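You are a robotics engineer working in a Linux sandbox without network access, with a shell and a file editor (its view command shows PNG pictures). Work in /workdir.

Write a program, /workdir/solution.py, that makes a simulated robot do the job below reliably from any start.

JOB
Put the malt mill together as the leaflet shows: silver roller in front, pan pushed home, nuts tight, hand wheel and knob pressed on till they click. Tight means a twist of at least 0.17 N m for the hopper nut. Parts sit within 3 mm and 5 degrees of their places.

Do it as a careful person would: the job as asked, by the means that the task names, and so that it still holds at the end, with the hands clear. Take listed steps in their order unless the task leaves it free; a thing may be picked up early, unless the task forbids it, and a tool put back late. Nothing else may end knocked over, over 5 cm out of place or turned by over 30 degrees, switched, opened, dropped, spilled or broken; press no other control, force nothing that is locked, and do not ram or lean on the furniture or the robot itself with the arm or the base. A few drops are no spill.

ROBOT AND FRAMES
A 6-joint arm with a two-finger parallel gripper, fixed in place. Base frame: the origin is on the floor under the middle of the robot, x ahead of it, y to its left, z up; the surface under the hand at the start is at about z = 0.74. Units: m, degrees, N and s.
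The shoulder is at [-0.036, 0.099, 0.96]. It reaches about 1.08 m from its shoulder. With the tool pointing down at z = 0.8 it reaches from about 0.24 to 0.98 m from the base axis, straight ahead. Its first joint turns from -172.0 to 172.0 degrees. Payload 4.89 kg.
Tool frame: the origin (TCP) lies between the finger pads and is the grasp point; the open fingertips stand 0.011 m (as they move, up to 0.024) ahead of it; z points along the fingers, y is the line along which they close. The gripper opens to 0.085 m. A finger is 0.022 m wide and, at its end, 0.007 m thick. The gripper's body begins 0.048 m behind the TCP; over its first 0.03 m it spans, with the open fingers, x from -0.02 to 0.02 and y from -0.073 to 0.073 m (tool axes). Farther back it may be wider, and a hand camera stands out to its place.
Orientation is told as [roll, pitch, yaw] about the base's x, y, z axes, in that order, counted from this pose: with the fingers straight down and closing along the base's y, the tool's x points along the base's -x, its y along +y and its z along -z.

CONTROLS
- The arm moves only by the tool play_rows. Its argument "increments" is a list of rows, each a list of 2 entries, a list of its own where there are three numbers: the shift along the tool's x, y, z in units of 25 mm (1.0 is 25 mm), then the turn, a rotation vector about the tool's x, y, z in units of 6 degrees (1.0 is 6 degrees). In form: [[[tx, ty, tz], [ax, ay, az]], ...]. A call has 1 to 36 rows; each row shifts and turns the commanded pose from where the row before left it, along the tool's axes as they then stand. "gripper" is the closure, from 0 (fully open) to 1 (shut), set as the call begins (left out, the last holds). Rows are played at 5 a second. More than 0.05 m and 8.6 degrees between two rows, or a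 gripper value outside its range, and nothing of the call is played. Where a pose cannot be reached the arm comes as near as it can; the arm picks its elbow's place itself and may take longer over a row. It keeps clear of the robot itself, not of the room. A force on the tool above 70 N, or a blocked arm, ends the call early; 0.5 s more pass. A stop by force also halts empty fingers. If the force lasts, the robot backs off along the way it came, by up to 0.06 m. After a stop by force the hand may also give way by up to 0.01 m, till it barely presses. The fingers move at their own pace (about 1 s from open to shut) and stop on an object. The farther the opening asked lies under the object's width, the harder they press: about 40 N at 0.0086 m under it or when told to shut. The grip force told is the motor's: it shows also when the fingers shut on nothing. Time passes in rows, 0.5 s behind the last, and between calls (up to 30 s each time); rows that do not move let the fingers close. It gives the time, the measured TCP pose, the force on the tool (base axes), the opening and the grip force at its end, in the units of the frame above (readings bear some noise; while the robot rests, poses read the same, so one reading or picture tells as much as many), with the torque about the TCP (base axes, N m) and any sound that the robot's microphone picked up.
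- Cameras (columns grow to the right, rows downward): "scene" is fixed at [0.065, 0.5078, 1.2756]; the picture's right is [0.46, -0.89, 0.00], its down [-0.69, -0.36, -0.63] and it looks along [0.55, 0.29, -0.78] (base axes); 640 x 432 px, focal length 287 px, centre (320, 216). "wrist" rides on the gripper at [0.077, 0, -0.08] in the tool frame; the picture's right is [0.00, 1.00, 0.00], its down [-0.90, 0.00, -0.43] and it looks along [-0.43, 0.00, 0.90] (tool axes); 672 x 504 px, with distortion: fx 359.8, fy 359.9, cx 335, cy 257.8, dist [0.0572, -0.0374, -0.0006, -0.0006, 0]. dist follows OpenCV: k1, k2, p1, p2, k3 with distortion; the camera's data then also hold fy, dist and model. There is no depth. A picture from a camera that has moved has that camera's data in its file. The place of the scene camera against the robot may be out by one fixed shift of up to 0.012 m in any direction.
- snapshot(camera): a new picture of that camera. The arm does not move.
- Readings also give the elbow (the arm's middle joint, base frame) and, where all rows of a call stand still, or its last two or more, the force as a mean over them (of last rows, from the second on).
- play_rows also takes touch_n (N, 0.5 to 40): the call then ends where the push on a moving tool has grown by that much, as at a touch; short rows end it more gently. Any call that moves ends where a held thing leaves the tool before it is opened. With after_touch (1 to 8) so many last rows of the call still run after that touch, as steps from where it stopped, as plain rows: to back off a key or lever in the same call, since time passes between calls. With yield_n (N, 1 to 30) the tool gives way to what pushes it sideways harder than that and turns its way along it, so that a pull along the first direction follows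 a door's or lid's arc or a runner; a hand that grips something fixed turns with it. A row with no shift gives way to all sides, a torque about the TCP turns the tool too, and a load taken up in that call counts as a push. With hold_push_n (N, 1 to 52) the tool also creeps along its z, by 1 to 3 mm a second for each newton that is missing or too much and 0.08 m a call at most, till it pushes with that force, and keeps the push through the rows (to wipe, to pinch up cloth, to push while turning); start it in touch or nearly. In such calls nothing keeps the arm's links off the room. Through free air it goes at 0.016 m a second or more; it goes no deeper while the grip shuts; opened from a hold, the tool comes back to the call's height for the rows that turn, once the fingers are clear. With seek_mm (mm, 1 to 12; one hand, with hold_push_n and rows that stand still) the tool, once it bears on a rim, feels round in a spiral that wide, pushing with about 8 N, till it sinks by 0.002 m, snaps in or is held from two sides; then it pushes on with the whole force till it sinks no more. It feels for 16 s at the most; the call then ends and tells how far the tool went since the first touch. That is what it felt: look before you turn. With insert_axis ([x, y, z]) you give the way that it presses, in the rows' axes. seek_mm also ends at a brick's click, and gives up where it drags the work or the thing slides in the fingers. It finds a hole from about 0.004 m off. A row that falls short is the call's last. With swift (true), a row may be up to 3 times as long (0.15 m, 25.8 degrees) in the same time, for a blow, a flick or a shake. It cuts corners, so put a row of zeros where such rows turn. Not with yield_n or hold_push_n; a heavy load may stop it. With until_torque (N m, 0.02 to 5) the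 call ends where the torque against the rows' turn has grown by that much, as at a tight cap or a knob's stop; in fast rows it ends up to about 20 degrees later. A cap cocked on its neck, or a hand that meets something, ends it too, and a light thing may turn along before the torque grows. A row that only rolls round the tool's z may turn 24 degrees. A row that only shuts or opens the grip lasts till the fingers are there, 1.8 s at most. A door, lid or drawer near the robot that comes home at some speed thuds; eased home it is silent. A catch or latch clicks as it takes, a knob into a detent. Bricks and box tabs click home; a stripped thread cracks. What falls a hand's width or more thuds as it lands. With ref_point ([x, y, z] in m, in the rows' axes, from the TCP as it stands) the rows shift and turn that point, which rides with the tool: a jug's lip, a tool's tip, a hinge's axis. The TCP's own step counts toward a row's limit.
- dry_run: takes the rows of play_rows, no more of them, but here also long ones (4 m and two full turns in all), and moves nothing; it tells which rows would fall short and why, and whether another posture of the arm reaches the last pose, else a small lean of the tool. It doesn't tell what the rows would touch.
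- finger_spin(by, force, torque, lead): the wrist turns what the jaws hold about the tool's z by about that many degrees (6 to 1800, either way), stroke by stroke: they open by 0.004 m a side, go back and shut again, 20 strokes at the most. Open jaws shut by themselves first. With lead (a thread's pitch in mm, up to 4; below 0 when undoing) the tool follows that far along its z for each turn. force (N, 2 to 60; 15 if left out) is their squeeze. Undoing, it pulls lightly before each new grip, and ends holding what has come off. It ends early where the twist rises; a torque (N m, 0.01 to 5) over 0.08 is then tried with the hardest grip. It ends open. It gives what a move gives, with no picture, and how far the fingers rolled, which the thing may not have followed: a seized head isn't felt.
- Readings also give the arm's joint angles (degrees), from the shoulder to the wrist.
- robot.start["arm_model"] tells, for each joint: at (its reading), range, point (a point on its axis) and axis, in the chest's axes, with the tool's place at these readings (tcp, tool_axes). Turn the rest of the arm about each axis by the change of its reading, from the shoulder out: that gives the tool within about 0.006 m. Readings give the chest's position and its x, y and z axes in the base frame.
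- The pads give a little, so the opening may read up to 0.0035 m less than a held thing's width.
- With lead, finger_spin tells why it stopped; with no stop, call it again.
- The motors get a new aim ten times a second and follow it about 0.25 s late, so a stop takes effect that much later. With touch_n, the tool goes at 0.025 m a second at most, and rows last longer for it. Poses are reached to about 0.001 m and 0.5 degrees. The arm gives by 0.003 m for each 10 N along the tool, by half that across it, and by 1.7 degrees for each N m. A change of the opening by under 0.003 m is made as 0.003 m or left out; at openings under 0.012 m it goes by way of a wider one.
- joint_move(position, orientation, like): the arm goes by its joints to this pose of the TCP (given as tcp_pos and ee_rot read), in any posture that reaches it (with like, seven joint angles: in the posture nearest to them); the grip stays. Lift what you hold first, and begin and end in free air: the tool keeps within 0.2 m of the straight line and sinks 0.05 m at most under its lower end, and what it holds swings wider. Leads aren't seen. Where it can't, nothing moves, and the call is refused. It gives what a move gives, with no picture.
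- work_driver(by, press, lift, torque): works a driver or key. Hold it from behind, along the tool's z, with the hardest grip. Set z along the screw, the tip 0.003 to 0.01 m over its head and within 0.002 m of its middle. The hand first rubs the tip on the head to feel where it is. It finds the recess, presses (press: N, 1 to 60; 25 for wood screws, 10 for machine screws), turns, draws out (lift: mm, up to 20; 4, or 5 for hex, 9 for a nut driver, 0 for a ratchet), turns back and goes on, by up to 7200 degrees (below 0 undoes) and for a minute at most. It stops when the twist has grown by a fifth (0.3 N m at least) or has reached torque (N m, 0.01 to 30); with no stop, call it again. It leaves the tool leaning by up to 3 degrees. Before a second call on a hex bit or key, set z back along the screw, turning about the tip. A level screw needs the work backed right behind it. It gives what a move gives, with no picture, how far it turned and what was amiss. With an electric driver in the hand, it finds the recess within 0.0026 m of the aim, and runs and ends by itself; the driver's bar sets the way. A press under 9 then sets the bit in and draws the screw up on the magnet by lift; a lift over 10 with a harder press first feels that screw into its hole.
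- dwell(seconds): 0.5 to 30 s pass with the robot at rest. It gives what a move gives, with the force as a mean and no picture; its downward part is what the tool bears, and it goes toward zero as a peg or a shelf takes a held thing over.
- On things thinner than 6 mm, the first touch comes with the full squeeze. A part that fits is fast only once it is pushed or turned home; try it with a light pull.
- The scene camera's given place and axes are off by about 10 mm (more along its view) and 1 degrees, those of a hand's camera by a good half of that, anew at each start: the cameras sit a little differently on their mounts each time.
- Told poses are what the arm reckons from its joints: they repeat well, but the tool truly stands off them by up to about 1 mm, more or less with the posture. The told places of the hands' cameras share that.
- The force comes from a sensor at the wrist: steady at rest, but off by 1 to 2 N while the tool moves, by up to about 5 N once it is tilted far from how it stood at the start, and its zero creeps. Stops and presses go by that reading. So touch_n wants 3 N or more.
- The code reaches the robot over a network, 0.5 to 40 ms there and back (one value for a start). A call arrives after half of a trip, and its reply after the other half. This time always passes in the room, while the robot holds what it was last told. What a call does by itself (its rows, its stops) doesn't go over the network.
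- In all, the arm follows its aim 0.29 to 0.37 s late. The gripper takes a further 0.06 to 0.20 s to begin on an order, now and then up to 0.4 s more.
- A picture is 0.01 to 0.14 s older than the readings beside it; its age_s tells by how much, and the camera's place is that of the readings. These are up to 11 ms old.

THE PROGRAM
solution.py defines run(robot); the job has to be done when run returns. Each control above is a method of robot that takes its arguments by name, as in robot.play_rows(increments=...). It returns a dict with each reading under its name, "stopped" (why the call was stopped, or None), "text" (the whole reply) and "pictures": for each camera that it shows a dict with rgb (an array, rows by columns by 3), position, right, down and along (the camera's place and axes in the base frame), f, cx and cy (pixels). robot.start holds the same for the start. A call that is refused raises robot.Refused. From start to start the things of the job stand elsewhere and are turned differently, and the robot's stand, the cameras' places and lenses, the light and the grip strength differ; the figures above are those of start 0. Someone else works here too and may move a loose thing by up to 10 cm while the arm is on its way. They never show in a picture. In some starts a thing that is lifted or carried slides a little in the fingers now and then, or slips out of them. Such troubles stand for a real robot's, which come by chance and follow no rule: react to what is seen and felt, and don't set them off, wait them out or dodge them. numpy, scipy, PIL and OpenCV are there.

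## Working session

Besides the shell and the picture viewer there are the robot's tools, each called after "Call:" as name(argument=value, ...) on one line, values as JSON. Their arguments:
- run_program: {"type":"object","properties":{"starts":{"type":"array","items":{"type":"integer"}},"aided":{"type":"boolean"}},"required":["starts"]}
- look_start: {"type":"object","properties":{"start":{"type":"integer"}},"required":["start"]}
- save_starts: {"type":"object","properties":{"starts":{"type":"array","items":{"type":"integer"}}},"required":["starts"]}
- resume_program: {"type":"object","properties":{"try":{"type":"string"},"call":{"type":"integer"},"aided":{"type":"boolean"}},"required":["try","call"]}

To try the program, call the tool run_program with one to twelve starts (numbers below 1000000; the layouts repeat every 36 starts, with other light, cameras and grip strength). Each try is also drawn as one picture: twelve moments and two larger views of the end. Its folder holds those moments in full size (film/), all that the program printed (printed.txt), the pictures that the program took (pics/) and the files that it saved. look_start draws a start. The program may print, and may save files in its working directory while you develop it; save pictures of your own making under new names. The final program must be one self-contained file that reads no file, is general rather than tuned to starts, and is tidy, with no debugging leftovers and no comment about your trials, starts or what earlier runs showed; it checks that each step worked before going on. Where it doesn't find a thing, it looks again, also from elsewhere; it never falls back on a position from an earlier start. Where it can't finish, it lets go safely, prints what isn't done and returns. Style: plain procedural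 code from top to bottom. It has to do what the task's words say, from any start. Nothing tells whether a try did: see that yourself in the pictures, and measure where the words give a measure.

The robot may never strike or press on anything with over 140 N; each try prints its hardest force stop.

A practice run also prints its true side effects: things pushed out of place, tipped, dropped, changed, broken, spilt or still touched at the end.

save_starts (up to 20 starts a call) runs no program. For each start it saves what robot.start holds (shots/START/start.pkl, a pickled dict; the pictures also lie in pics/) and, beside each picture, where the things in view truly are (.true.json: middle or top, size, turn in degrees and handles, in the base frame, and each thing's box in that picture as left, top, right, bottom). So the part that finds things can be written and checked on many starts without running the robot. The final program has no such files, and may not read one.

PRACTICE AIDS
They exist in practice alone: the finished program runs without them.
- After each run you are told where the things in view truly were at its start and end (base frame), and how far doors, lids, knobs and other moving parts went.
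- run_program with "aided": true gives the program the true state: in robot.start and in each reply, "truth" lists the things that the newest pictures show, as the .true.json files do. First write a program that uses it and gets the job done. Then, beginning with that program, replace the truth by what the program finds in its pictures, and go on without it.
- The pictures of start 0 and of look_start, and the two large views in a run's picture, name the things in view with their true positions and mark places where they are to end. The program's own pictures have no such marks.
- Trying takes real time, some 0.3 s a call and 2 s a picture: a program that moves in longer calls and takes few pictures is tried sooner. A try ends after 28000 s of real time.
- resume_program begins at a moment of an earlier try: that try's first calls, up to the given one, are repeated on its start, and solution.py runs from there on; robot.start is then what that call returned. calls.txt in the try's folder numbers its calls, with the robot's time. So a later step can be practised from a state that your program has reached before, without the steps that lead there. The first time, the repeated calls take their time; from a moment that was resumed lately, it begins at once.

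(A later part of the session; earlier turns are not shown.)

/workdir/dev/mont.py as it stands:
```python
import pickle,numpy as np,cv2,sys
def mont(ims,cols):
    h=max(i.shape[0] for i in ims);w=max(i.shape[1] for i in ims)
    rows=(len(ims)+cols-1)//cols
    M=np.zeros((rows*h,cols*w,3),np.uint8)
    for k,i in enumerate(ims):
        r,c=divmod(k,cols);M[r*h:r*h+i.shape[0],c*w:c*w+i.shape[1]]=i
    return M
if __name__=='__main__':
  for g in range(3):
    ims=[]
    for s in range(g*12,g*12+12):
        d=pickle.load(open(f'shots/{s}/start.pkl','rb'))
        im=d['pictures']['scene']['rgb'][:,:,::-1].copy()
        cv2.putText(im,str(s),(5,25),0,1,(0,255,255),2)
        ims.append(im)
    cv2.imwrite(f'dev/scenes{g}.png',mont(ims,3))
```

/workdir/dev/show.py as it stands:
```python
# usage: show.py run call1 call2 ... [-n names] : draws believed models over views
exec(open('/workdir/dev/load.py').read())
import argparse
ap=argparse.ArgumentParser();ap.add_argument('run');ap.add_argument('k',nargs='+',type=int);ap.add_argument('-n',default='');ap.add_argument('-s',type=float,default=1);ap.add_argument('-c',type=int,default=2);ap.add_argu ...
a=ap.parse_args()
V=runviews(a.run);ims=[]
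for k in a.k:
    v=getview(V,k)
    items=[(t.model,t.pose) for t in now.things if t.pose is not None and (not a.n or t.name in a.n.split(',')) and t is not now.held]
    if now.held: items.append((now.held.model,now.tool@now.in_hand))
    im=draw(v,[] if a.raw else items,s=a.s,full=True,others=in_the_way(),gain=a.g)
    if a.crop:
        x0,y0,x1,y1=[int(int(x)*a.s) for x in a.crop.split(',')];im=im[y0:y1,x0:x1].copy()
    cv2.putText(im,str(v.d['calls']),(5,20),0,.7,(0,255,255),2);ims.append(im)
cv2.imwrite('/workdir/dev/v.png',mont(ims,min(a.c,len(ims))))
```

```bash
cd /workdir && cat dev/src/80_mount.py; cat dev/dbg.py; ls runs/040_start125
```

```text
# ---------------------------------------------------------------- fitting the parts

HOVER = {'black roller': 42, 'silver roller': 42, 'keeper': 30, 'hopper': 22, 'guard': 40, 'lid': 14}
THREAD, STROKE = 6.0, 25
# Twists in N m: the aim, and what will do where the fingers slide round the nut before that.
TIGHT, TIGHT_ENOUGH = 0.3, 0.22


def named(name):
    return next(thing for thing in now.things if thing.name == name)


def guide_for(part):
    """What a part is lined up with."""
    return named('hopper' if part.name in ('guard', 'lid') else 'frame')


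def line_up(seat, offset):
    """Bring the held part to an offset (mm) from its seat, looking at it and at the mill."""
    travel(now.frame.pose @ at(*offset) @ seat @ inverse(now.in_hand))
    for _ in range(3):
        view = look()
        if not check_mill(view, guide_for(now.held)):
            raise Failed('the mill is not where it was')
        check_hold(view)
        goal = now.frame.pose @ at(*offset) @ seat @ inverse(now.in_hand)
        correction = gap(goal, now.tool)[0]
        settle(goal)
        if correction < 5 * MM:
            break


def way_to_seat(seat):
    """What the held part lacks of its seat, in mm along the frame's axes."""
    held = inverse(now.frame.pose) @ now.tool @ now.in_hand
    return (apply(seat, now.held.model.middle) - apply(held, now.held.model.middle)) / MM


def feed(way, step=1.0, force=8):
    """Shift the tool by millimetres along the frame's axes until it presses on something."""
    through = feel(now.frame.pose[:3, :3] @ np.array(way) * MM, step * MM, force)
    if now.held is not None and fingers_empty():
        raise Failed('the %s slipped out of the fingers' % now.held.name)
    return through


def seek(direction):
    """Let a part that bears on a rim feel round for its way in, along a direction of the frame."""
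    axis = now.aim[:3, :3].T @ now.frame.pose[:3, :3] @ direction
    play([], rest=2, seek_mm=3, hold_push_n=10, insert_axis=axis.tolist())
    now.aim = now.tool


def clicked():
    """Whether the last thing heard was the click of a push fit."""
    return now.heard.endswith('snap')


def back_out(way):
    """Draw the held part back by millimetres along the frame's axes; one that is stuck is let go."""
    if not feed(way, 2, 16):
        name = now.held.name
        release()
        raise Failed('the %s is stuck on the mill' % name)


def insert(seat, direction, hover, short=0.0, force=12):
    """Bring the held part along a direction of the frame to its seat, or to so many mm short of it."""
    now.heard = ''
    for _ in range(3):
        line_up(seat, -hover * direction)
        for seeking in False, True:
            if seeking:
                seek(direction)
            feed(direction * (way_to_seat(seat) @ direction - short + 3), force=force)
            LOG('way', _r(way_to_seat(seat)))
            if clicked() or way_to_seat(seat) @ direction < short + (2.2 if seeking else 1.5):
                return
        back_out(direction * (way_to_seat(seat) @ direction - hover))
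    raise Failed('the %s does not go on to its seat' % now.held.name)


def slide_in_pan(seat):
    """Lower the pan between the cheeks, just short of the back wall, and push it home."""
    for _ in range(3):
        line_up(seat, (0, -12, 112))
        if feed((0, 0, -80), 4, 12):
            feed((0, 0, -38))
        LOG('way', _r(way_to_seat(seat)))
        if way_to_seat(seat)[2] > -6:
            feed((0, 17, 0), force=9)
            LOG('way', _r(way_to_seat(seat)))
            if way_to_seat(seat)[1] < 3:
                return
        back_out((0, way_to_seat(seat)[1] - 12, 0))
        back_out((0, 0, way_to_seat(seat)[2] + 112))
    raise Failed('the pan does not go home')


def press_on(seat):
    """Press the knob or the hand wheel on to its shaft till it clicks."""
    inward = -seat[:3, 2]
    insert(seat, inward, 22, force=10)
    for force in 13, 17:
        if not clicked():
            feed(7 * inward, 0.7, force)
    if not clicked():
        back_out(-22 * inward)
        raise Failed('the %s does not click' % now.held.name)


def twist_felt(poses):
    """The twist about the tool's axis at the end of a move."""
    play(poses)
    return -now.torque @ now.tool[:3, 2]


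def wrench(start):
    """One slow stroke with a firm grip, ending once the nut is tight; gives the twist that it came to."""
    zero, twists, most = np.mean([twist_felt([start]) for _ in range(4)]), [0.0, 0.0], 0.0
    set_fingers(0)
    for angle in range(3, 2 * STROKE, 3):
        twists.append(twist_felt([start @ turn(EZ, angle)]) - zero)
        most = max(most, np.mean(twists[-3:]))
        if most >= TIGHT:
            break
    LOG('twists', _r(twists, 2))
    return most


def screw_down(seat):
    """Set a nut on its stud, run it down in strokes that clear the hopper, and tighten it."""
    insert(seat, -EZ, 20, THREAD, force=5)
    loose, light, snug, twists = closure(ajar(now.grasp)), closure(now.grasp.width - 4), False, []
    set_fingers(ajar(now.grasp))
    settle(now.frame.pose @ at(z=THREAD - 1) @ seat @ inverse(now.grasp.pose @ now.in_hand) @ now.grasp.pose)
    start, end = now.aim @ turn(EZ, -STROKE), now.aim @ turn(EZ, STROKE)
    for _ in range(75):
        play([now.aim] + line(now.aim, start, angle=12.5), gripper=loose)
        if not snug:
            snug = not play([start] + line(start, end, angle=12.5), gripper=light, until_torque=0.15)
            continue
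        twists.append(wrench(start))
        snug = twists[-1] > 0.06
        if twists[-1] >= TIGHT or sum(twist > TIGHT_ENOUGH for twist in twists) == 3:
            set_fingers(ajar(now.grasp))
            move(start @ turn(EZ, STROKE))
            return
    release()
    raise Failed('the nut does not come tight')


def is_seated(part):
    """Whether pictures show a part on its seat; where the first leaves doubt, it looks from other sides."""
    views = [look()]
    check_mill(views[0], guide_for(part))
    pose, share = fit(views, part.model, part.pose, ON_SEAT, (4, 3, 2), in_the_way(part))
    LOG('seated', part.name, _m(part.pose, pose, part), '%.2f' % share)
    if share > 0.7 and displacement(part, pose, part.pose) < 2 * MM:
        return True
    views += views_round(apply(part.pose, part.model.middle), 0.25)
    pose, share = fit(views, part.model, part.pose, ON_SEAT, (4, 3, 2), in_the_way(part))
    other, other_share = fit_widely(views, part, pose, ANYHOW)
    LOG('examined', part.name, len(views), _m(part.pose, pose, part), '%.2f' % share, _m(part.pose, other, part), '%.2f' % other_share)
    pose, share = (other, other_share) if other_share > share + 0.05 else (pose, share)
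    return share > 0.35 and displacement(part, pose, part.pose) < 3 * MM


def mount_part(part):
    seat = fetch(part)
    if part.name == 'pan':
        slide_in_pan(seat)
    elif part.name == 'nut':
        screw_down(seat)
    elif part.name in HOVER:
        insert(seat, -EZ, HOVER[part.name])
    else:
        press_on(seat)
    release()
    part.on_mill, part.pose = seat, now.frame.pose @ seat
    if not is_seated(part):
        part.on_mill = None
        raise Failed('the %s is not on its seat' % part.name)


# ---------------------------------------------------------------- the job

ATTEMPTS = 12


def persist(step, thing):
    """Do a step; after a mishap, free the hand, find the mill and the thing again and try anew."""
    now.mishaps, now.tried = [], []
    for attempt in range(ATTEMPTS):
        try:
            if attempt:
                clear_hand()
                find_mill()
            if thing.pose is None or (attempt and thing is not now.frame):
                search(thing)
            return step(thing)
        except Failed as trouble:
            now.mishaps, now.tried = now.mishaps + now.tried, []
            print('Attempt %d with the %s: %s.' % (attempt + 1, thing.name, trouble))
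            LOG('TROUBLE', thing.name, _r(apply(inverse(now.frame.pose), now.tool[:3, 3]) / MM, 0), str(trouble).replace('the arm was stopped on its way: stopped', ''))
    raise Failed('no attempt with the %s worked' % thing.name)


def check_lid():
    """The lid lies loose; if it has not stayed on while the last parts were fitted, put it on again."""
    lid = named('lid')
    look_at(apply(lid.pose, lid.model.middle), 0.22, 0, 65)
    if not is_seated(lid):
        lid.on_mill = None
        search(lid)
        persist(mount_part, lid)


def withdraw():
    """Leave the hand empty, open and well above the table."""
    try:
        if now.held is not None or now.tool[2, 3] < now.table + 0.1:
            clear_hand()
        ahead = now.tool if now.frame.pose is None else now.frame.pose
        travel(polar(outward(ahead[:3, 3])[0], 0.48, now.table + 0.36) @ FINGERS_DOWN)
        set_fingers(FULL_OPENING)
    except (Failed, now.robot.Refused) as trouble:
        print('The hand stays where it is: %s.' % trouble)


def run(robot):
    now.robot, now.heard, now.held, now.views, now.chance = robot, '', None, [], np.random.default_rng(0)
    now.table, now.tint, now.outline, now.room, now.mount, now.zoom = TABLE_HEIGHT, None, None, None, np.eye(4), 1.0
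    now.frame, now.parts, now.rest = mill_frame(), mill_parts(), new_thing('rest', rest_model(), HALF_TURNS)
    now.things = [now.frame] + now.parts + [now.rest, new_thing('leaflet', leaflet_model())]
    read(robot.start)
    now.aim = now.tool
    try:
        survey()
        persist(face_frame, now.frame)
        for part in now.parts:
            persist(mount_part, part)
        check_lid()
        print('The mill is assembled.')
    except (Failed, robot.Refused) as trouble:
        print('Stopped: %s.' % trouble)
        print('Not fitted: %s.' % ', '.join(part.name for part in now.parts if part.on_mill is None))
    withdraw()


import pickle as _pk, time as _tm, re as _re
_log=open('log.txt','w',buffering=1); _vf=open('views.pkl','wb')
def LOG(*a): print('%6.1f'%now.reply['time_s'],*a,file=_log)
def _r(x,n=1): return np.round(np.asarray(x,float),n).tolist()
def _d(a,b):
    d=inverse(a)@b; return _r(np.r_[d[:3,3]/MM,rotation_vector(d)])
def _m(a,b,t):
    m=shift(*t.model.middle); return _d(a@m,b@m)
def _state():
    return dict(calls=now.robot.n,aim=now.aim,tool=now.tool,opening=now.opening,mount=now.mount,zoom=now.zoom,table=now.table,room=now.room,outline=now.outline,tint=now.tint,
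        held=None if now.held is None else ([t is now.held for t in now.things].index(True),now.in_hand,now.grasp.pose,now.grasp.width),things=[(t.pose,t.on_mill) for t in now.things])
class _Rob:
    def __init__(s,r): s.r=r; s.start=r.start; s.Refused=r.Refused; s.n=0
    def __getattr__(s,k):
        def f(**a):
            o=getattr(s.r,k)(**a); s.n+=1
            if k=='snapshot':
                p=o['pictures'][a['camera']]
                _pk.dump(dict(_state(),pic={x:y for x,y in p.items() if x!='rgb'},truth=o.get('truth')),_vf); _vf.flush()
                LOG('#%d'%s.n,'look')
            else:
                opts={x:y for x,y in a.items() if x!='increments'}
                extra={x:y for x,y in o.items() if x not in ('stopped','text','time_s','tcp_pos','ee_rot','force','torque','grip_width','finger_force','joint angles','elbow',"joints allow a turn about the tool's z of",'mean force','truth','pictures','chest position','chest axes') and not x.startswith('stop')}
                if (opts and (set(opts)-{'gripper','until_torque'})) or o.get('stopped') or extra:
                    print('%6.1f'%o['time_s'],'#%d'%s.n,len(a.get('increments',[])),{x:(_r(y,2) if not isinstance(y,bool) else y) for x,y in opts.items()},'F',_r(o['force']),'w',round(o['grip_width']*1e3,1),_short(o.get('stopped')),extra or '',file=_log)
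            return o
        return f
_fit=fit
def fit(views,part,pose,spread,*a,**k):
    p,s=_fit(views,part,pose,spread,*a,**k)
    if spread is ON_TABLE and s>0.5:
        t=([t for t in now.things if t.model is part]+[now.frame])[0]; LOG('   fit',t.name,_m(pose,p,t),'%.2f'%s)
    return p,s
def _wrap(name):
    g=globals()[name]
    def f(*a,**k):
        LOG('>',name,*[x.name for x in a if hasattr(x,'name')],'#%d'%now.robot.n,'cpu %.0f'%_tm.process_time())
        if name in('mount_part','face_frame'): _pk.dump(_state(),open('state_%d.pkl'%now.robot.n,'wb'))
        return g(*a,**k)
    globals()[name]=f
for _n in 'take release set_down line_up mount_part face_frame search find_mill clear_hand plan_shift seek withdraw examine'.split(): _wrap(_n)
_take=take
def take(p):
    if hasattr(p,'place'): LOG('SHIFT',p.thing.name,'w',p.grasp.width if p.grasp.pose is p.grasp.square else -p.grasp.width,'to tilt %.0f'%tilt_of(most_upright(p.thing,p.goal)))
    _take(p)
_search=search
def search(thing):
    _search(thing)
    LOG('FOUND',thing.name,_r(apply(inverse(now.frame.pose)@thing.pose,thing.model.middle)/MM,0),'tilt %.0f'%tilt_of(most_upright(thing,thing.pose)))
_said=set()
def _short(t):
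    if not t: return ''
    k=_re.sub(r'[-\d.]+','',t)
    if k in _said: return t[:18]+t[22:45]
    _said.add(k); return t
def _restore(robot,path):
    now.robot, now.heard, now.held, now.views = robot, '', None, []
    now.frame, now.parts, now.rest = mill_frame(), mill_parts(), new_thing('rest', rest_model(), HALF_TURNS)
    now.things = [now.frame] + now.parts + [now.rest, new_thing('leaflet', leaflet_model())]
    now.chance=np.random.default_rng(0); now.mishaps=[]; read(robot.start); d=_pk.load(open(path,'rb'))
    for k in 'aim mount zoom table room outline tint'.split(): setattr(now,k,d[k])
    for t,(p,o) in zip(now.things,d['things']): t.pose,t.on_mill=p,o
    robot.n=d['calls']
_run=run
def run(robot):
    _run(_Rob(robot))
    LOG('END cpu %.0f'%_tm.process_time(),'#%d'%now.robot.n,'mount',_d(np.eye(4),now.mount),'%.4f %.4f'%(now.zoom,now.table))
calls.txt
film
film.png
log.txt
pics
printed.txt
solution.py
state_109.pkl
state_136.pkl
state_152.pkl
state_167.pkl
state_192.pkl
state_31.pkl
state_349.pkl
state_476.pkl
state_48.pkl
state_500.pkl
state_521.pkl
state_545.pkl
state_575.pkl
state_610.pkl
state_631.pkl
state_70.pkl
state_90.pkl
views.pkl
```

```bash
cd /workdir && cat runs/040_start125/printed.txt; awk '/> mount_part knob/{f=1} f' runs/040_start125/log.txt | grep -v "fit \|look$\|tight\|odd" | cut -c1-200 | head -150
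```

```text
Attempt 1 with the nut: the arm was stopped on its way: stopped in row 13: the held thing left the tool; the commanded pose is now the measured one.
Attempt 1 with the knob: the arm was stopped on its way: stopped in row 16: the held thing left the tool; the commanded pose is now the measured one.
Attempt 2 with the knob: no clear way for the arm.
Attempt 3 with the knob: there is something in the way of the knob.
The mill is assembled.
1084.8 > mount_part knob #521 cpu 99
1084.8 plan knob 2.43
1084.8 > take #521 cpu 100
1096.9 #526 11 {'touch_n': 8.0} F [1.1, 0.2, 1.9] w 46.4  
1100.2 #529 6 {'touch_n': 14.0} F [1.6, -0.2, 1.5] w 27.6  
1100.2    in hand [0.4, 0.0, 1.4, 0.0, 0.0, -0.0] 0.84
1100.2 > line_up #530 cpu 101
1104.5 #531 30 {} F [0.9, 0.0, 1.3] w 17.6 stopped in row 16: held thing left the to 
1104.5 TROUBLE knob [-198.0, -13.0, 88.0]  in row 16: the held thing left the tool; the commanded pose is now the measured one
1104.5 > clear_hand #531 cpu 101
1107.9 #532 7 {'touch_n': 12.0} F [-0.1, 0.5, 0.5] w 17.6  
1107.9 > find_mill #532 cpu 101
1115.5 > search knob #535 cpu 102
1126.0        knob 0.46 0.74 [397.0, 610.0, 741.0] -4
1126.0       stray knob [399.0, 610.0, 750.0] 0.88
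1126.0       poses knob [1.2, 1.19, 1.17, 1.17, 1.16] 1.20 [-109.0, 13.0, 14.0] share 0.92 tilt 90
1126.0       poses knob [0.42, 0.27, 0.0, 0.0, 0.0] 0.47 [-109.0, 6.0, 68.0] share 0.39 tilt 110
1126.0       poses knob [1.19, 1.19, 1.19, 1.16, 1.16] 1.19 [-109.0, 13.0, 14.0] share 0.91 tilt 90
1126.0 > examine knob #541 cpu 111
1145.4       poses knob [1.19, 1.18, 1.13, 1.12, 0.92] 1.23 [-109.0, 13.0, 14.0] share 0.92 tilt 90
1145.4 FOUND knob [-109.0, 13.0, 14.0] tilt 90
1145.4 > mount_part knob #545 cpu 113
1145.4 plan knob None
1145.4 > plan_shift knob #545 cpu 113
1145.4 SHIFT knob w 28 to tilt 0
1145.4 > take #545 cpu 114
1157.9 #550 11 {'touch_n': 8.0} F [0.2, 0.7, 0.7] w 36.4  
1161.3 #553 6 {'touch_n': 14.0} F [0.6, 1.0, 0.4] w 27.6  
1161.3    in hand [0.6, 0.3, 1.4, 0.0, 0.0, 0.0] 0.92
1161.3 > set_down #554 cpu 114
1172.3 #555 9 {'touch_n': 8.0} F [0.8, 0.4, -1.6] w 27.6 stopped in row 9: force on the tool chang 
1173.9 #556 2 {'touch_n': 8.0} F [0.1, 0.6, -1.5] w 27.6 stopped in row 2: force on the tool chang 
1173.9 TROUBLE knob [-119.0, 7.0, 88.0] no clear way for the arm
1173.9 > clear_hand #556 cpu 123
1173.9 > set_down #556 cpu 123
1202.5 #557 9 {'touch_n': 8.0} F [-0.6, 1.2, -1.1] w 28.0 stopped in row 3: force on the tool chang 
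1203.7 #558 9 {'touch_n': 8.0} F [-0.4, 0.1, -1.9] w 28.0 stopped in row 3: force on the tool chang 
1206.9 #559 18 {'touch_n': 8.0} F [-0.1, 0.2, 1.4] w 28.0 stopped in row 13: force on the tool chan 
1208.0 #560 7 {'touch_n': 8.0} F [-0.2, 0.3, 1.0] w 28.0 stopped in row 3: force on the tool chang 
1208.0 > release #560 cpu 150
1210.7 > find_mill #562 cpu 150
1217.7 > search knob #565 cpu 151
1227.8        knob 0.49 0.61 [397.0, 611.0, 742.0] 0
1227.8       stray knob [397.0, 612.0, 750.0] 0.86
1227.8       stray knob [385.0, 604.0, 798.0] 0.44
1227.8       poses knob [1.15, 1.15, 1.15, 1.14, 1.14] 1.14 [-109.0, 14.0, 14.0] share 0.86 tilt 91
1227.8       poses knob [0.59, 0.59, 0.58, 0.57, 0.54] 0.00 [-107.0, 5.0, 61.0] share 0.47 tilt 85
1227.8       poses knob [1.16, 1.16, 1.14, 1.13, 1.12] 1.16 [-109.0, 14.0, 14.0] share 0.88 tilt 91
1227.8       poses knob [1.19, 1.18, 1.18, 1.03, 1.01] 1.18 [-109.0, 14.0, 14.0] share 0.88 tilt 91
1227.8 > examine knob #571 cpu 162
1249.2       poses knob [1.22, 1.2, 1.16, 1.15, 1.14] 1.07 [-109.0, 14.0, 15.0] share 0.76 tilt 90
1249.2 FOUND knob [-109.0, 14.0, 15.0] tilt 90
1249.2 > mount_part knob #575 cpu 164
1249.2 plan knob None
1249.2 > plan_shift knob #575 cpu 164
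1249.2 SHIFT knob w 28 to tilt 90
1249.2 > take #575 cpu 165
1262.7 #581 10 {'touch_n': 8.0} F [-1.4, 0.9, 0.9] w 36.0  
1265.8 #584 6 {'touch_n': 14.0} F [0.1, 0.3, -0.4] w 27.6  
1265.8    in hand [0.6, 0.4, 1.3, 0.0, 0.0, 0.0] 0.80
1265.8 > set_down #585 cpu 165
1276.2 #586 9 {'touch_n': 8.0} F [-1.4, 1.2, -1.5] w 27.6 stopped in row 9: force on the tool chang 
1277.0 #587 1 {'touch_n': 8.0} F [-1.3, 0.9, -7.1] w 27.6  
1286.8 #589 26 {'touch_n': 6.0} F [0.2, -0.8, 2.3] w 28.0 stopped in row 17: force on the tool chan 
1288.1 #590 13 {'touch_n': 6.0} F [-0.3, -1.1, 2.8] w 28.0 stopped in row 4: force on the tool chang 
1288.1    in hand [-1.8, 0.3, 2.8, -0.0, 0.0, 0.0] 0.49
1288.1 TROUBLE knob [-204.0, -56.0, 43.0] there is something in the way of the knob
1288.1 > clear_hand #591 cpu 173
1288.1 > set_down #591 cpu 173
1315.5 #592 9 {'touch_n': 8.0} F [-0.5, -1.3, 3.0] w 28.0 stopped in row 2: force on the tool chang 
1316.5 #593 9 {'touch_n': 8.0} F [-0.3, -1.4, 2.7] w 28.0 stopped in row 3: force on the tool chang 
1316.5 > release #593 cpu 199
1319.2 > find_mill #595 cpu 199
1325.7 > search knob #598 cpu 200
1336.0        knob 0.63 0.86 [290.0, 636.0, 739.0] 0
1336.0       stray knob [292.0, 637.0, 750.0] 0.84
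1336.0       poses knob [1.2, 1.19, 1.18, 1.17, 1.12] 1.19 [-209.0, -33.0, 13.0] share 0.87 tilt 1
1336.0       poses knob [0.36, 0.24, 0.0, 0.0, 0.0] 0.39 [-93.0, 22.0, 97.0] share 0.39 tilt 62
1336.0       poses knob [1.18, 1.18, 1.18, 1.11, 1.1] 1.18 [-209.0, -33.0, 13.0] share 0.88 tilt 1
1336.0 > examine knob #604 cpu 208
1355.8       poses knob [1.2, 1.19, 1.16, 1.14, 1.12] 1.19 [-209.0, -34.0, 14.0] share 0.88 tilt 0
1355.8 FOUND knob [-209.0, -34.0, 13.0] tilt 0
1355.8 > mount_part knob #610 cpu 210
1355.8 plan knob 2.43
1355.8 > take #610 cpu 211
1369.8 #616 10 {'touch_n': 8.0} F [0.7, 0.8, 1.5] w 46.0  
1373.1 #619 6 {'touch_n': 14.0} F [0.1, 0.7, 0.4] w 27.6  
1373.1    in hand [0.1, -0.3, 2.0, -0.0, -0.0, 0.0] 0.88
1373.1 > line_up #620 cpu 211
1381.3    in hand [-0.9, 0.5, 0.2, 0.0, -0.0, 0.0] 0.89
1391.8 #627 26 {'touch_n': 10.0} F [-1.6, 1.7, 0.7] w 27.6 stopped in row 26: force on the tool chan {'heard': 'snap'}
1393.5 #628 5 {'touch_n': 10.0} F [-1.5, 1.7, 0.6] w 27.6 stopped in row 5: force on the tool chang 
1393.5 way [1.5, -0.1, -1.1]
1393.5 > release #628 cpu 212
1396.1 seated knob [0.8, 0.2, 0.7, 0.0, -0.0, 0.0] 0.88
1396.1 > mount_part hand wheel #631 cpu 212
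1396.1 plan hand wheel 2.05
1396.1 > take #631 cpu 212
1406.4 #635 10 {'touch_n': 8.0} F [-0.8, 0.8, 0.2] w 40.4  
1409.8 #638 6 {'touch_n': 14.0} F [-0.6, 0.6, -0.3] w 22.0  
1409.8    in hand [-0.4, -0.2, 0.3, 0.0, 0.0, 0.0] 0.89
1409.8 > line_up #639 cpu 213
1417.1    in hand [0.1, 0.3, 1.6, 0.0, 0.0, -0.0] 0.91
1425.1 #644 25 {'touch_n': 10.0} F [8.8, -6.4, 0.3] w 22.0  {'heard': 'snap'}
1425.1 way [0.6, -0.2, -0.1]
1425.1 > release #644 cpu 214
1428.2 seated hand wheel [-0.2, 0.3, -0.4, 0.0, 0.1, -0.1] 0.89
1434.9 seated lid [-1.1, 0.8, -0.2, -0.1, -0.0, 0.1] 0.94
1434.9 > withdraw #651 cpu 215
1438.6 END cpu 215 #653 mount [1.5, 3.8, -7.4, 0.1, -0.0, 0.5] 1.0024 0.7395
```

```bash
cd /workdir && sed -n 545,600p runs/040_start125/calls.txt | cut -c1-220; python3 dev/show.py 040_start125 547 552 554 578 583 585 591 -c 4 -s 0.6
```

```text
545 1145.4 s snapshot
546 1152.3 s play_rows
547 1152.4 s snapshot
548 1154.1 s play_rows
549 1155.1 s play_rows
550 1157.9 s play_rows
551 1158.0 s snapshot
552 1159.4 s play_rows
553 1161.3 s play_rows
554 1161.3 s snapshot
555 1172.3 s play_rows
556 1173.9 s play_rows
557 1202.5 s play_rows
558 1203.7 s play_rows
559 1206.9 s play_rows
560 1208.0 s play_rows
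561 1209.0 s play_rows
562 1210.7 s play_rows
563 1216.1 s play_rows
564 1217.7 s play_rows
565 1217.7 s snapshot
566 1220.8 s play_rows
567 1220.8 s snapshot
568 1224.4 s play_rows
569 1224.4 s snapshot
570 1227.8 s play_rows
571 1227.8 s snapshot
572 1246.2 s play_rows
573 1246.2 s snapshot
574 1249.2 s play_rows
575 1249.2 s snapshot
576 1256.2 s play_rows
577 1256.3 s snapshot
578 1258.0 s play_rows
579 1259.0 s play_rows
580 1260.0 s play_rows
581 1262.7 s play_rows
582 1262.7 s snapshot
583 1264.0 s play_rows
584 1265.8 s play_rows
585 1265.8 s snapshot
586 1276.2 s play_rows
587 1277.0 s play_rows
588 1282.9 s play_rows
589 1286.8 s play_rows
590 1288.1 s play_rows
591 1288.1 s snapshot
592 1315.5 s play_rows
593 1316.5 s play_rows
594 1317.6 s play_rows
595 1319.2 s play_rows
596 1324.0 s play_rows
597 1325.7 s play_rows
598 1325.7 s snapshot
599 1329.1 s play_rows
600 1329.2 s snapshot
```

View /workdir/dev/v.png

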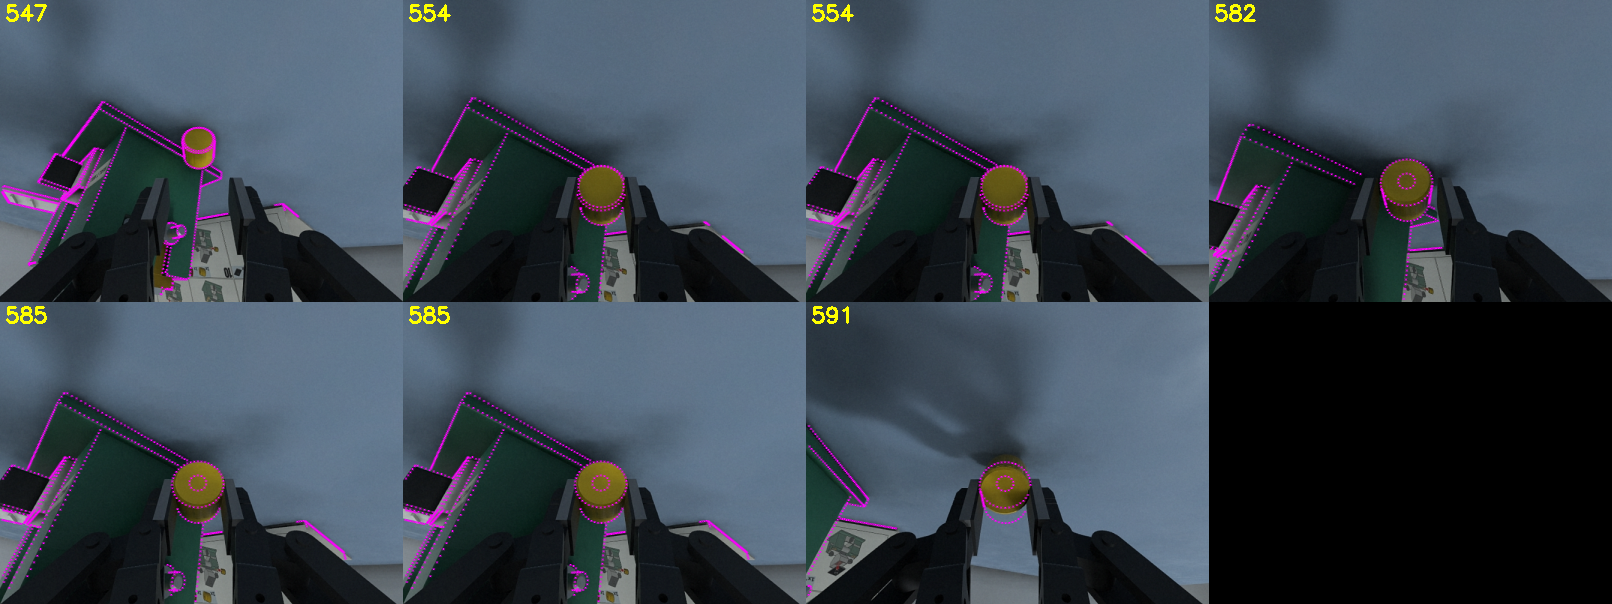

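```bash
cd /workdir; grep -ln "_restore" dev/*.py dev/*.sh; cat dev/stress.py; cat dev/load.py; cat dev/sub.py
```

```text
dev/dbg.py
dev/e9.py

# dev only: lets parts fall on purpose to exercise the recovery
_travel=travel; _dropped=[]; _rng=None
def travel(goal, opening=None):
    global _rng
    if _rng is None: _rng=np.random.default_rng(int(abs(now.robot.start['tcp_pos'][0])*1e4)+SEED)
    h=now.held
    if h is not None and h is not now.frame and not any(h is d for d in _dropped):
        _dropped.append(h)
        legs=route(goal,now.opening,0.016) or route(goal,now.opening,0.006)
        if legs and _rng.random()<RATE:
            poses=[now.aim]
            for leg in legs:
                if len(leg) > 1 or not np.allclose(poses[-1], leg[0], atol=1e-5): poses += thinned(poses[-1], leg) + [leg[-1]] * 2
            cut=int(_rng.integers(2,max(3,min(len(poses)-3,34))))
            if play(poses[1:cut]):
                play(poses[cut:cut+4],gripper=closure(now.grasp.width+10))
                set_fingers(max(now.grasp.width-10,0))
            LOG('DROP',h.name,cut,len(poses))
            raise Failed('dropped')
    return _travel(goal,opening)
SEED,RATE=2,0.5
def print(*a,file=None,**k):
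    import builtins
    if file or not str(a[0]).startswith('Attempt'): builtins.print(*a,file=file,**k)
import glob,pickle,time,sys
sys.path.insert(0,'/workdir/dev')
for f in sorted(glob.glob('/workdir/dev/src/*.py')): exec(compile(open(f).read(),f,'exec'))
from mont import mont
def L(p): return pickle.load(open(p,'rb'))
def loadview(p,own=False):
    d=L(p);v=make_view(d['pic']);v.rgb=d['pic']['rgb'];v.tool=d['tool'];v.hand=[(hand_model(round(d['opening'])),d['tool'])];v.truth=d.get('truth');v.d=d
    if own: now.mount,now.zoom=d['mount'],d['zoom']
    mount(v);return v
def draw(view,items,s=1,pad=15,gain=1.3,size=None,full=False,others=()):
    px=np.vstack([project(view,apply(p,visible_edges(view,m,p,others)[0])) for m,p in items]+[np.zeros((0,2))])
    if full or not len(px): x0,y0,x1,y1=0,0,672,504
    else: x0,y0=np.maximum(px.min(0)-pad,0).astype(int);x1,y1=(px.max(0)+pad).astype(int)
    im=view.rgb[y0:y1,x0:x1,::-1]
    if size: s=size/max(im.shape[:2])
    im=cv2.resize(np.clip(im*gain,0,255).astype(np.uint8),None,fx=s,fy=s,interpolation=cv2.INTER_CUBIC if s>1 else cv2.INTER_AREA)
    for u,v in (px-[x0,y0]+0.5)*s-0.5: cv2.circle(im,(int(u*16),int(v*16)),12 if s>1.5 else 6,(255,0,255),-1,cv2.LINE_AA,4)
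    return im
now.things,now.held,now.room,now.table,now.mount,now.zoom=[],None,None,0.74,np.eye(4),1.0
def state(path):
    now.frame,now.parts=mill_frame(),mill_parts()
    now.things=[now.frame]+now.parts+[new_thing('rest',rest_model()),new_thing('leaflet',leaflet_model())]
    d=L(glob.glob('/workdir/runs/'+path)[0]); now.aim,now.mount,now.zoom,now.table,now.room=[d[k] for k in('aim','mount','zoom','table','room')]; now.tool=now.aim; now.opening=85
    for t,(p,o) in zip(now.things,d['things']): t.pose,t.on_mill=p,o
np.set_printoptions(precision=3,suppress=True,linewidth=160)
VERB=False;now.mishaps=[];now.chance=np.random.default_rng(0)
def LOG(*a):
    if VERB: print(*a)
def _r(x,n=1): return np.round(np.asarray(x,float),n).tolist()
_NAMES={'mill frame':'frame','grist pan':'pan','drive roller':'silver roller','idle roller':'black roller','bearing keeper':'keeper','malt hopper':'hopper','finger guard':'guard','hopper lid':'lid','hopper nut':'nut','hand wheel':'hand wheel','roller knob':'knob','roller rest':'rest'}
def _truth_pose(t):
    n=_NAMES[t['name']];p=shift(t['centre'][0],t['centre'][1],0.74)@turn(EZ,t['yaw'])
    if n=='pan': p=p@at(0,12.75)
    if 'roller' in n: p=p@turn(EZ,90 if 'silver' in n else -90)@at(-10.7,0,6)
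    return n,p
def fresh():
    now.frame,now.parts=mill_frame(),mill_parts()
    now.things=[now.frame]+now.parts+[new_thing('rest',rest_model(),HALF_TURNS),new_thing('leaflet',leaflet_model())]
    now.held,now.room,now.table,now.mount,now.zoom=None,None,0.74,np.eye(4),1.0
    now.rest=now.things[-2]; now.heard=''; now.outline=None
def _d(a,b):
    d=inverse(a)@b; return _r(np.r_[d[:3,3]/MM,rotation_vector(d)])
def _m(a,b,t):
    m=shift(*t.model.middle); return _d(a@m,b@m)
def runviews(run):
    folder=sorted(glob.glob('/workdir/runs/%s'%(run[:-1] if run.endswith('/') else run+'*')))[0];V={}
    with open(folder+'/views.pkl','rb') as f:
        while True:
            try: d=pickle.load(f)
            except Exception: break
            d['folder']=folder;V[d['calls']]=d
    pics=sorted(glob.glob(folder+'/pics/*_wrist.png'),key=lambda p:int(p.split('/')[-1].split('_')[0]))[1:]
    for d,p in zip(list(V.values())[::-1],pics[::-1]): d['png']=p
    fresh();return V
def setstate(d):
    for k in 'aim tool opening mount zoom table room outline tint'.split(): setattr(now,k,d[k])
    for t,(p,o) in zip(now.things,d['things']): t.pose,t.on_mill=p,o
    now.held=None
    if d['held']:
        now.held,now.in_hand=now.things[d['held'][0]],d['held'][1];now.grasp=SimpleNamespace(pose=d['held'][2],width=d['held'][3])
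def getview(V,k,state=True):
    k=min(c for c in V if c>=k);d=V[k]
    if state: setstate(d)
    rgb=cv2.imread(d['png'])[:,:,::-1].copy();v=make_view(dict(d['pic'],rgb=rgb));v.rgb=rgb;v.d=d
    v.hand=[(hand_model(round(d['opening'])),d['tool'])]
    if d['held']: v.hand.append((now.things[d['held'][0]].model,d['tool']@d['held'][1]))
    mount(v);return v
def sub(p,a,b):
    p='/workdir/dev/src/'+p; s=open(p).read(); assert a in s,(p,a); open(p,'w').write(s.replace(a,b))
def between(p,a,b,new):
    p='/workdir/dev/src/'+p; s=open(p).read(); i=s.index(a); j=s.index(b,i) if b else len(s); open(p,'w').write(s[:i]+new+s[j:])
```

```bash
cd /workdir && grep -n "load=" dev/*.py dev/src/*.py | cut -c1-170; cat dev/e9.py; cat dev/sim.py; cat dev/simbg.sh dev/simres.sh; cat dev/sum.sh
```

```text
dev/t2.py:9:    for q in R: print((F@q@now.in_hand)[:3,3]*1e3, round(heading((F@q@now.in_hand)[:3,0])), round(clearance(q,32,load=(p.model,now.in_hand))*1e3,1))
dev/src/25_arm.py:90:def clearance(tool, opening, but=(), load=None):
dev/src/25_arm.py:224:        room = clearance(poses[index], opening, load=load)
dev/src/25_arm.py:252:                           if clearance(shift(z=-drop) @ pose, opening, load=load) < margin + 0.009), steps[-1]))
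dev/src/25_arm.py:263:    near_ends = [min(clearance(pose, opening, load=load) - 0.0015, margin / 6) for pose in (now.aim, goal)]

def run(robot):
    robot=_Rob(robot)
    _restore(robot,'/workdir/runs/026_start17/state_159.pkl')
    now.aim=now.tool
    home=now.aim
    for dyaw in (0,-33,-15,20,57):
        move(shift(z=0.03)@home); move(shift(z=0.03)@home@turn(EZ,dyaw)); move(home@turn(EZ,dyaw)@shift(z=0.015),0.01,rest=3)
        f0,t0=now.force,now.torque
        feel(0.03*now.aim[:3,2],0.002,5)
        LOG('yaw',dyaw,'stop',_d(now.frame.pose,now.tool))
        for k in range(4):
            nudge(-1*MM*EZ,rest=3)
            f=now.tool[:3,:3].T@(now.force-f0); t=now.tool[:3,:3].T@(now.torque-t0)
            LOG('  z',_d(now.frame.pose,now.tool)[2],'f',_r(f),'t',_r(t,2),'at',_r(np.cross(f,t)/max(f@f,1)/MM))
            if np.linalg.norm(f)>9 or now.tool[2,3]<now.table+0.028: break
        if dyaw==0: robot.snapshot(camera='scene') if False else None
    move(shift(z=0.05)@home)
# offline: the planner on perturbed layouts with ideal sensing. usage: sim.py first last [-v]
exec(open('/workdir/dev/load.py').read())
LAY=L('/workdir/dev/layouts.pkl');VERB='-v' in sys.argv
def rot_outline(o,T):
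    n=o[:,:2]@T[:2,:2].T; return np.c_[n,o[:,2]-n@T[:2,3]]
def make(case):
    rng=np.random.default_rng(case);fresh();setstate(LAY[case%36]);now.chance=np.random.default_rng(0)
    h=outward(now.frame.pose[:3,3])[0]
    want=rng.uniform(43,67)*(1 if rng.random()<0.65 else -1)
    T=shift(*SHOULDER)@turn(EZ,want-h)@shift(*-SHOULDER)
    now.outline,now.room=rot_outline(now.outline,T),rot_outline(now.room,T)
    for t in now.things: t.pose=T@t.pose
    for _ in range(2):
      for t in now.things:
        if t.name in('leaflet','rest') or 'roller' in t.name: continue
        for k in range(200):
            s=0.02 if t is now.frame else 0.05
            p=shift(*t.pose[:3,3]+np.r_[rng.normal(size=2)*s,0])@turn(EZ,rng.uniform(0,360))
            sp=part_spheres(t.model,p);a,r=outward(p[:3,3])
            if distance_to([o for o in now.things if o is not t],sp)>0.02 and inside_by(now.outline,sp).min()>0.012 and 0.4<r<(0.83 if t is now.frame else 1.01) and abs(a)<100: t.pose=p;break
    now.aim=now.tool=polar(want,0.5,1.1)@FINGERS_DOWN;now.opening=85.0;now.stop=''
STAT={}
def play(poses,rest=0,**o):
    for p in poses:
        if joints_for(p) is None and now.strict: STAT['oor']=STAT.get('oor',0)+1
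    if poses: now.aim=now.tool=poses[-1]
    if 'gripper' in o: now.opening=85*(1-o['gripper'])
    if now.held is not None and 'gripper' in o: now.opening=max(now.opening,now.grasp.width)
    return True
now.strict=False;now.robot=SimpleNamespace(Refused=KeyError)
def settle(g): play([g])
def look(): return None
def fit(v,m,p,*a,**k): return p,1.0
def fit_widely(v,t,p,s): return p,1.0
def check_hold(v): pass
def odd_share(*a): return 0.5
def check_mill(v,g): return True
_sf=set_fingers
def set_fingers(o):
    now.opening=o
    if getattr(now,'closing',None) is not None and o<now.closing-5: now.opening=now.closing-1
_take=take
def take(plan):
    now.closing=plan.grasp.width;STAT['takes']=STAT.get('takes',0)+1;LOG('take',plan.thing.name,plan.grasp.width,_r(plan.cost,2));_take(plan);now.closing=None
def search(t):
    t.pose=shift(*t.pose[:2,3])@toppled(t.model and t,t.pose) if tilt_of(most_upright(t,t.pose))>1 else t.pose
    views=views_round(apply(t.pose,t.model.middle),0.19+max(t.model.size)/2)
    if len(views)<2: views+=views_round(apply(t.pose,t.model.middle),0.29+max(t.model.size)/2)
    if len(views)<2: print('   few views',t.name,len(views))
def find_mill():
    place_frame(now.frame.pose);look_at(apply(now.frame.pose,now.frame.model.middle),0.28,0,50)
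def slide_in_pan(seat): line_up(seat,(0,-12,112));play([now.frame.pose@seat@inverse(now.in_hand)])
def press_on(seat): insert(seat,-seat[:3,2],22)
def screw_down(seat): insert(seat,-EZ,20)
def insert(seat,d,hover,*a,**k): line_up(seat,-hover*d);play([now.frame.pose@seat@inverse(now.in_hand)])
def is_seated(p): return True
ATTEMPTS=5
if __name__=='__main__':
  import io,contextlib
  ids=[a for a in sys.argv[1:] if a!='-v'];ids=range(int(ids[0]),int(ids[1])) if len(ids)==2 else [int(ids[0])]
  for case in ids:
    make(case);STAT.clear();t0=time.process_time();out=io.StringIO();res='ok'
    with contextlib.redirect_stdout(sys.stdout if VERB else out):
        try:
            persist(face_frame,now.frame)
            for part in now.parts: persist(mount_part,part)
        except Failed as e: res='FAIL '+str(e)
        withdraw()
    txt=out.getvalue().strip().replace('\n',' ').replace('Attempt ','').replace(' with the','')
    print(case,res,'takes',STAT.get('takes'),'cpu %.0f'%(time.process_time()-t0),'h %.0f r %.2f'%outward(now.frame.pose[:3,3]),txt[:200],flush=True)
#!/bin/bash
# simbg.sh A B : two background workers -> /tmp/sim_*.txt
cd /workdir; pkill -f dev/sim.py; rm -f /tmp/sim_*.txt; M=$(( ($1+$2)/2 ))
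OMP_NUM_THREADS=1 nohup nice python3 dev/sim.py $1 $M > /tmp/sim_a.txt 2>&1 &
OMP_NUM_THREADS=1 nohup nice python3 dev/sim.py $M $2 > /tmp/sim_b.txt 2>&1 &
#!/bin/bash
cat /tmp/sim_*.txt | sed -E 's/ *few views [a-z ]+ 1//g' | grep -v ' ok takes [0-9]* cpu [0-9]* h -*[0-9]* r [0-9.]* *$' | cut -c1-${W:-200}; cat /tmp/sim_*.txt | wc -l
#!/bin/bash
# sum.sh RUN : short summary of each try
for r in /workdir/runs/$1*; do echo "== $(basename $r) $(grep END $r/log.txt | cut -c1-40)"
grep -E 'TROUBLE|plan_shift|> seek|out of reach|crack|thud' $r/log.txt | sed 's/, / /g' | cut -c1-${W:-130}
awk '/seated/{n=split($0,a,/[][]/); split(a[2],v,/, /); d=sqrt(v[1]^2+v[2]^2+v[3]^2); if(d>2.0||a[3]+0<0.6) print}' $r/log.txt | sed 's/, / /g'
done
```

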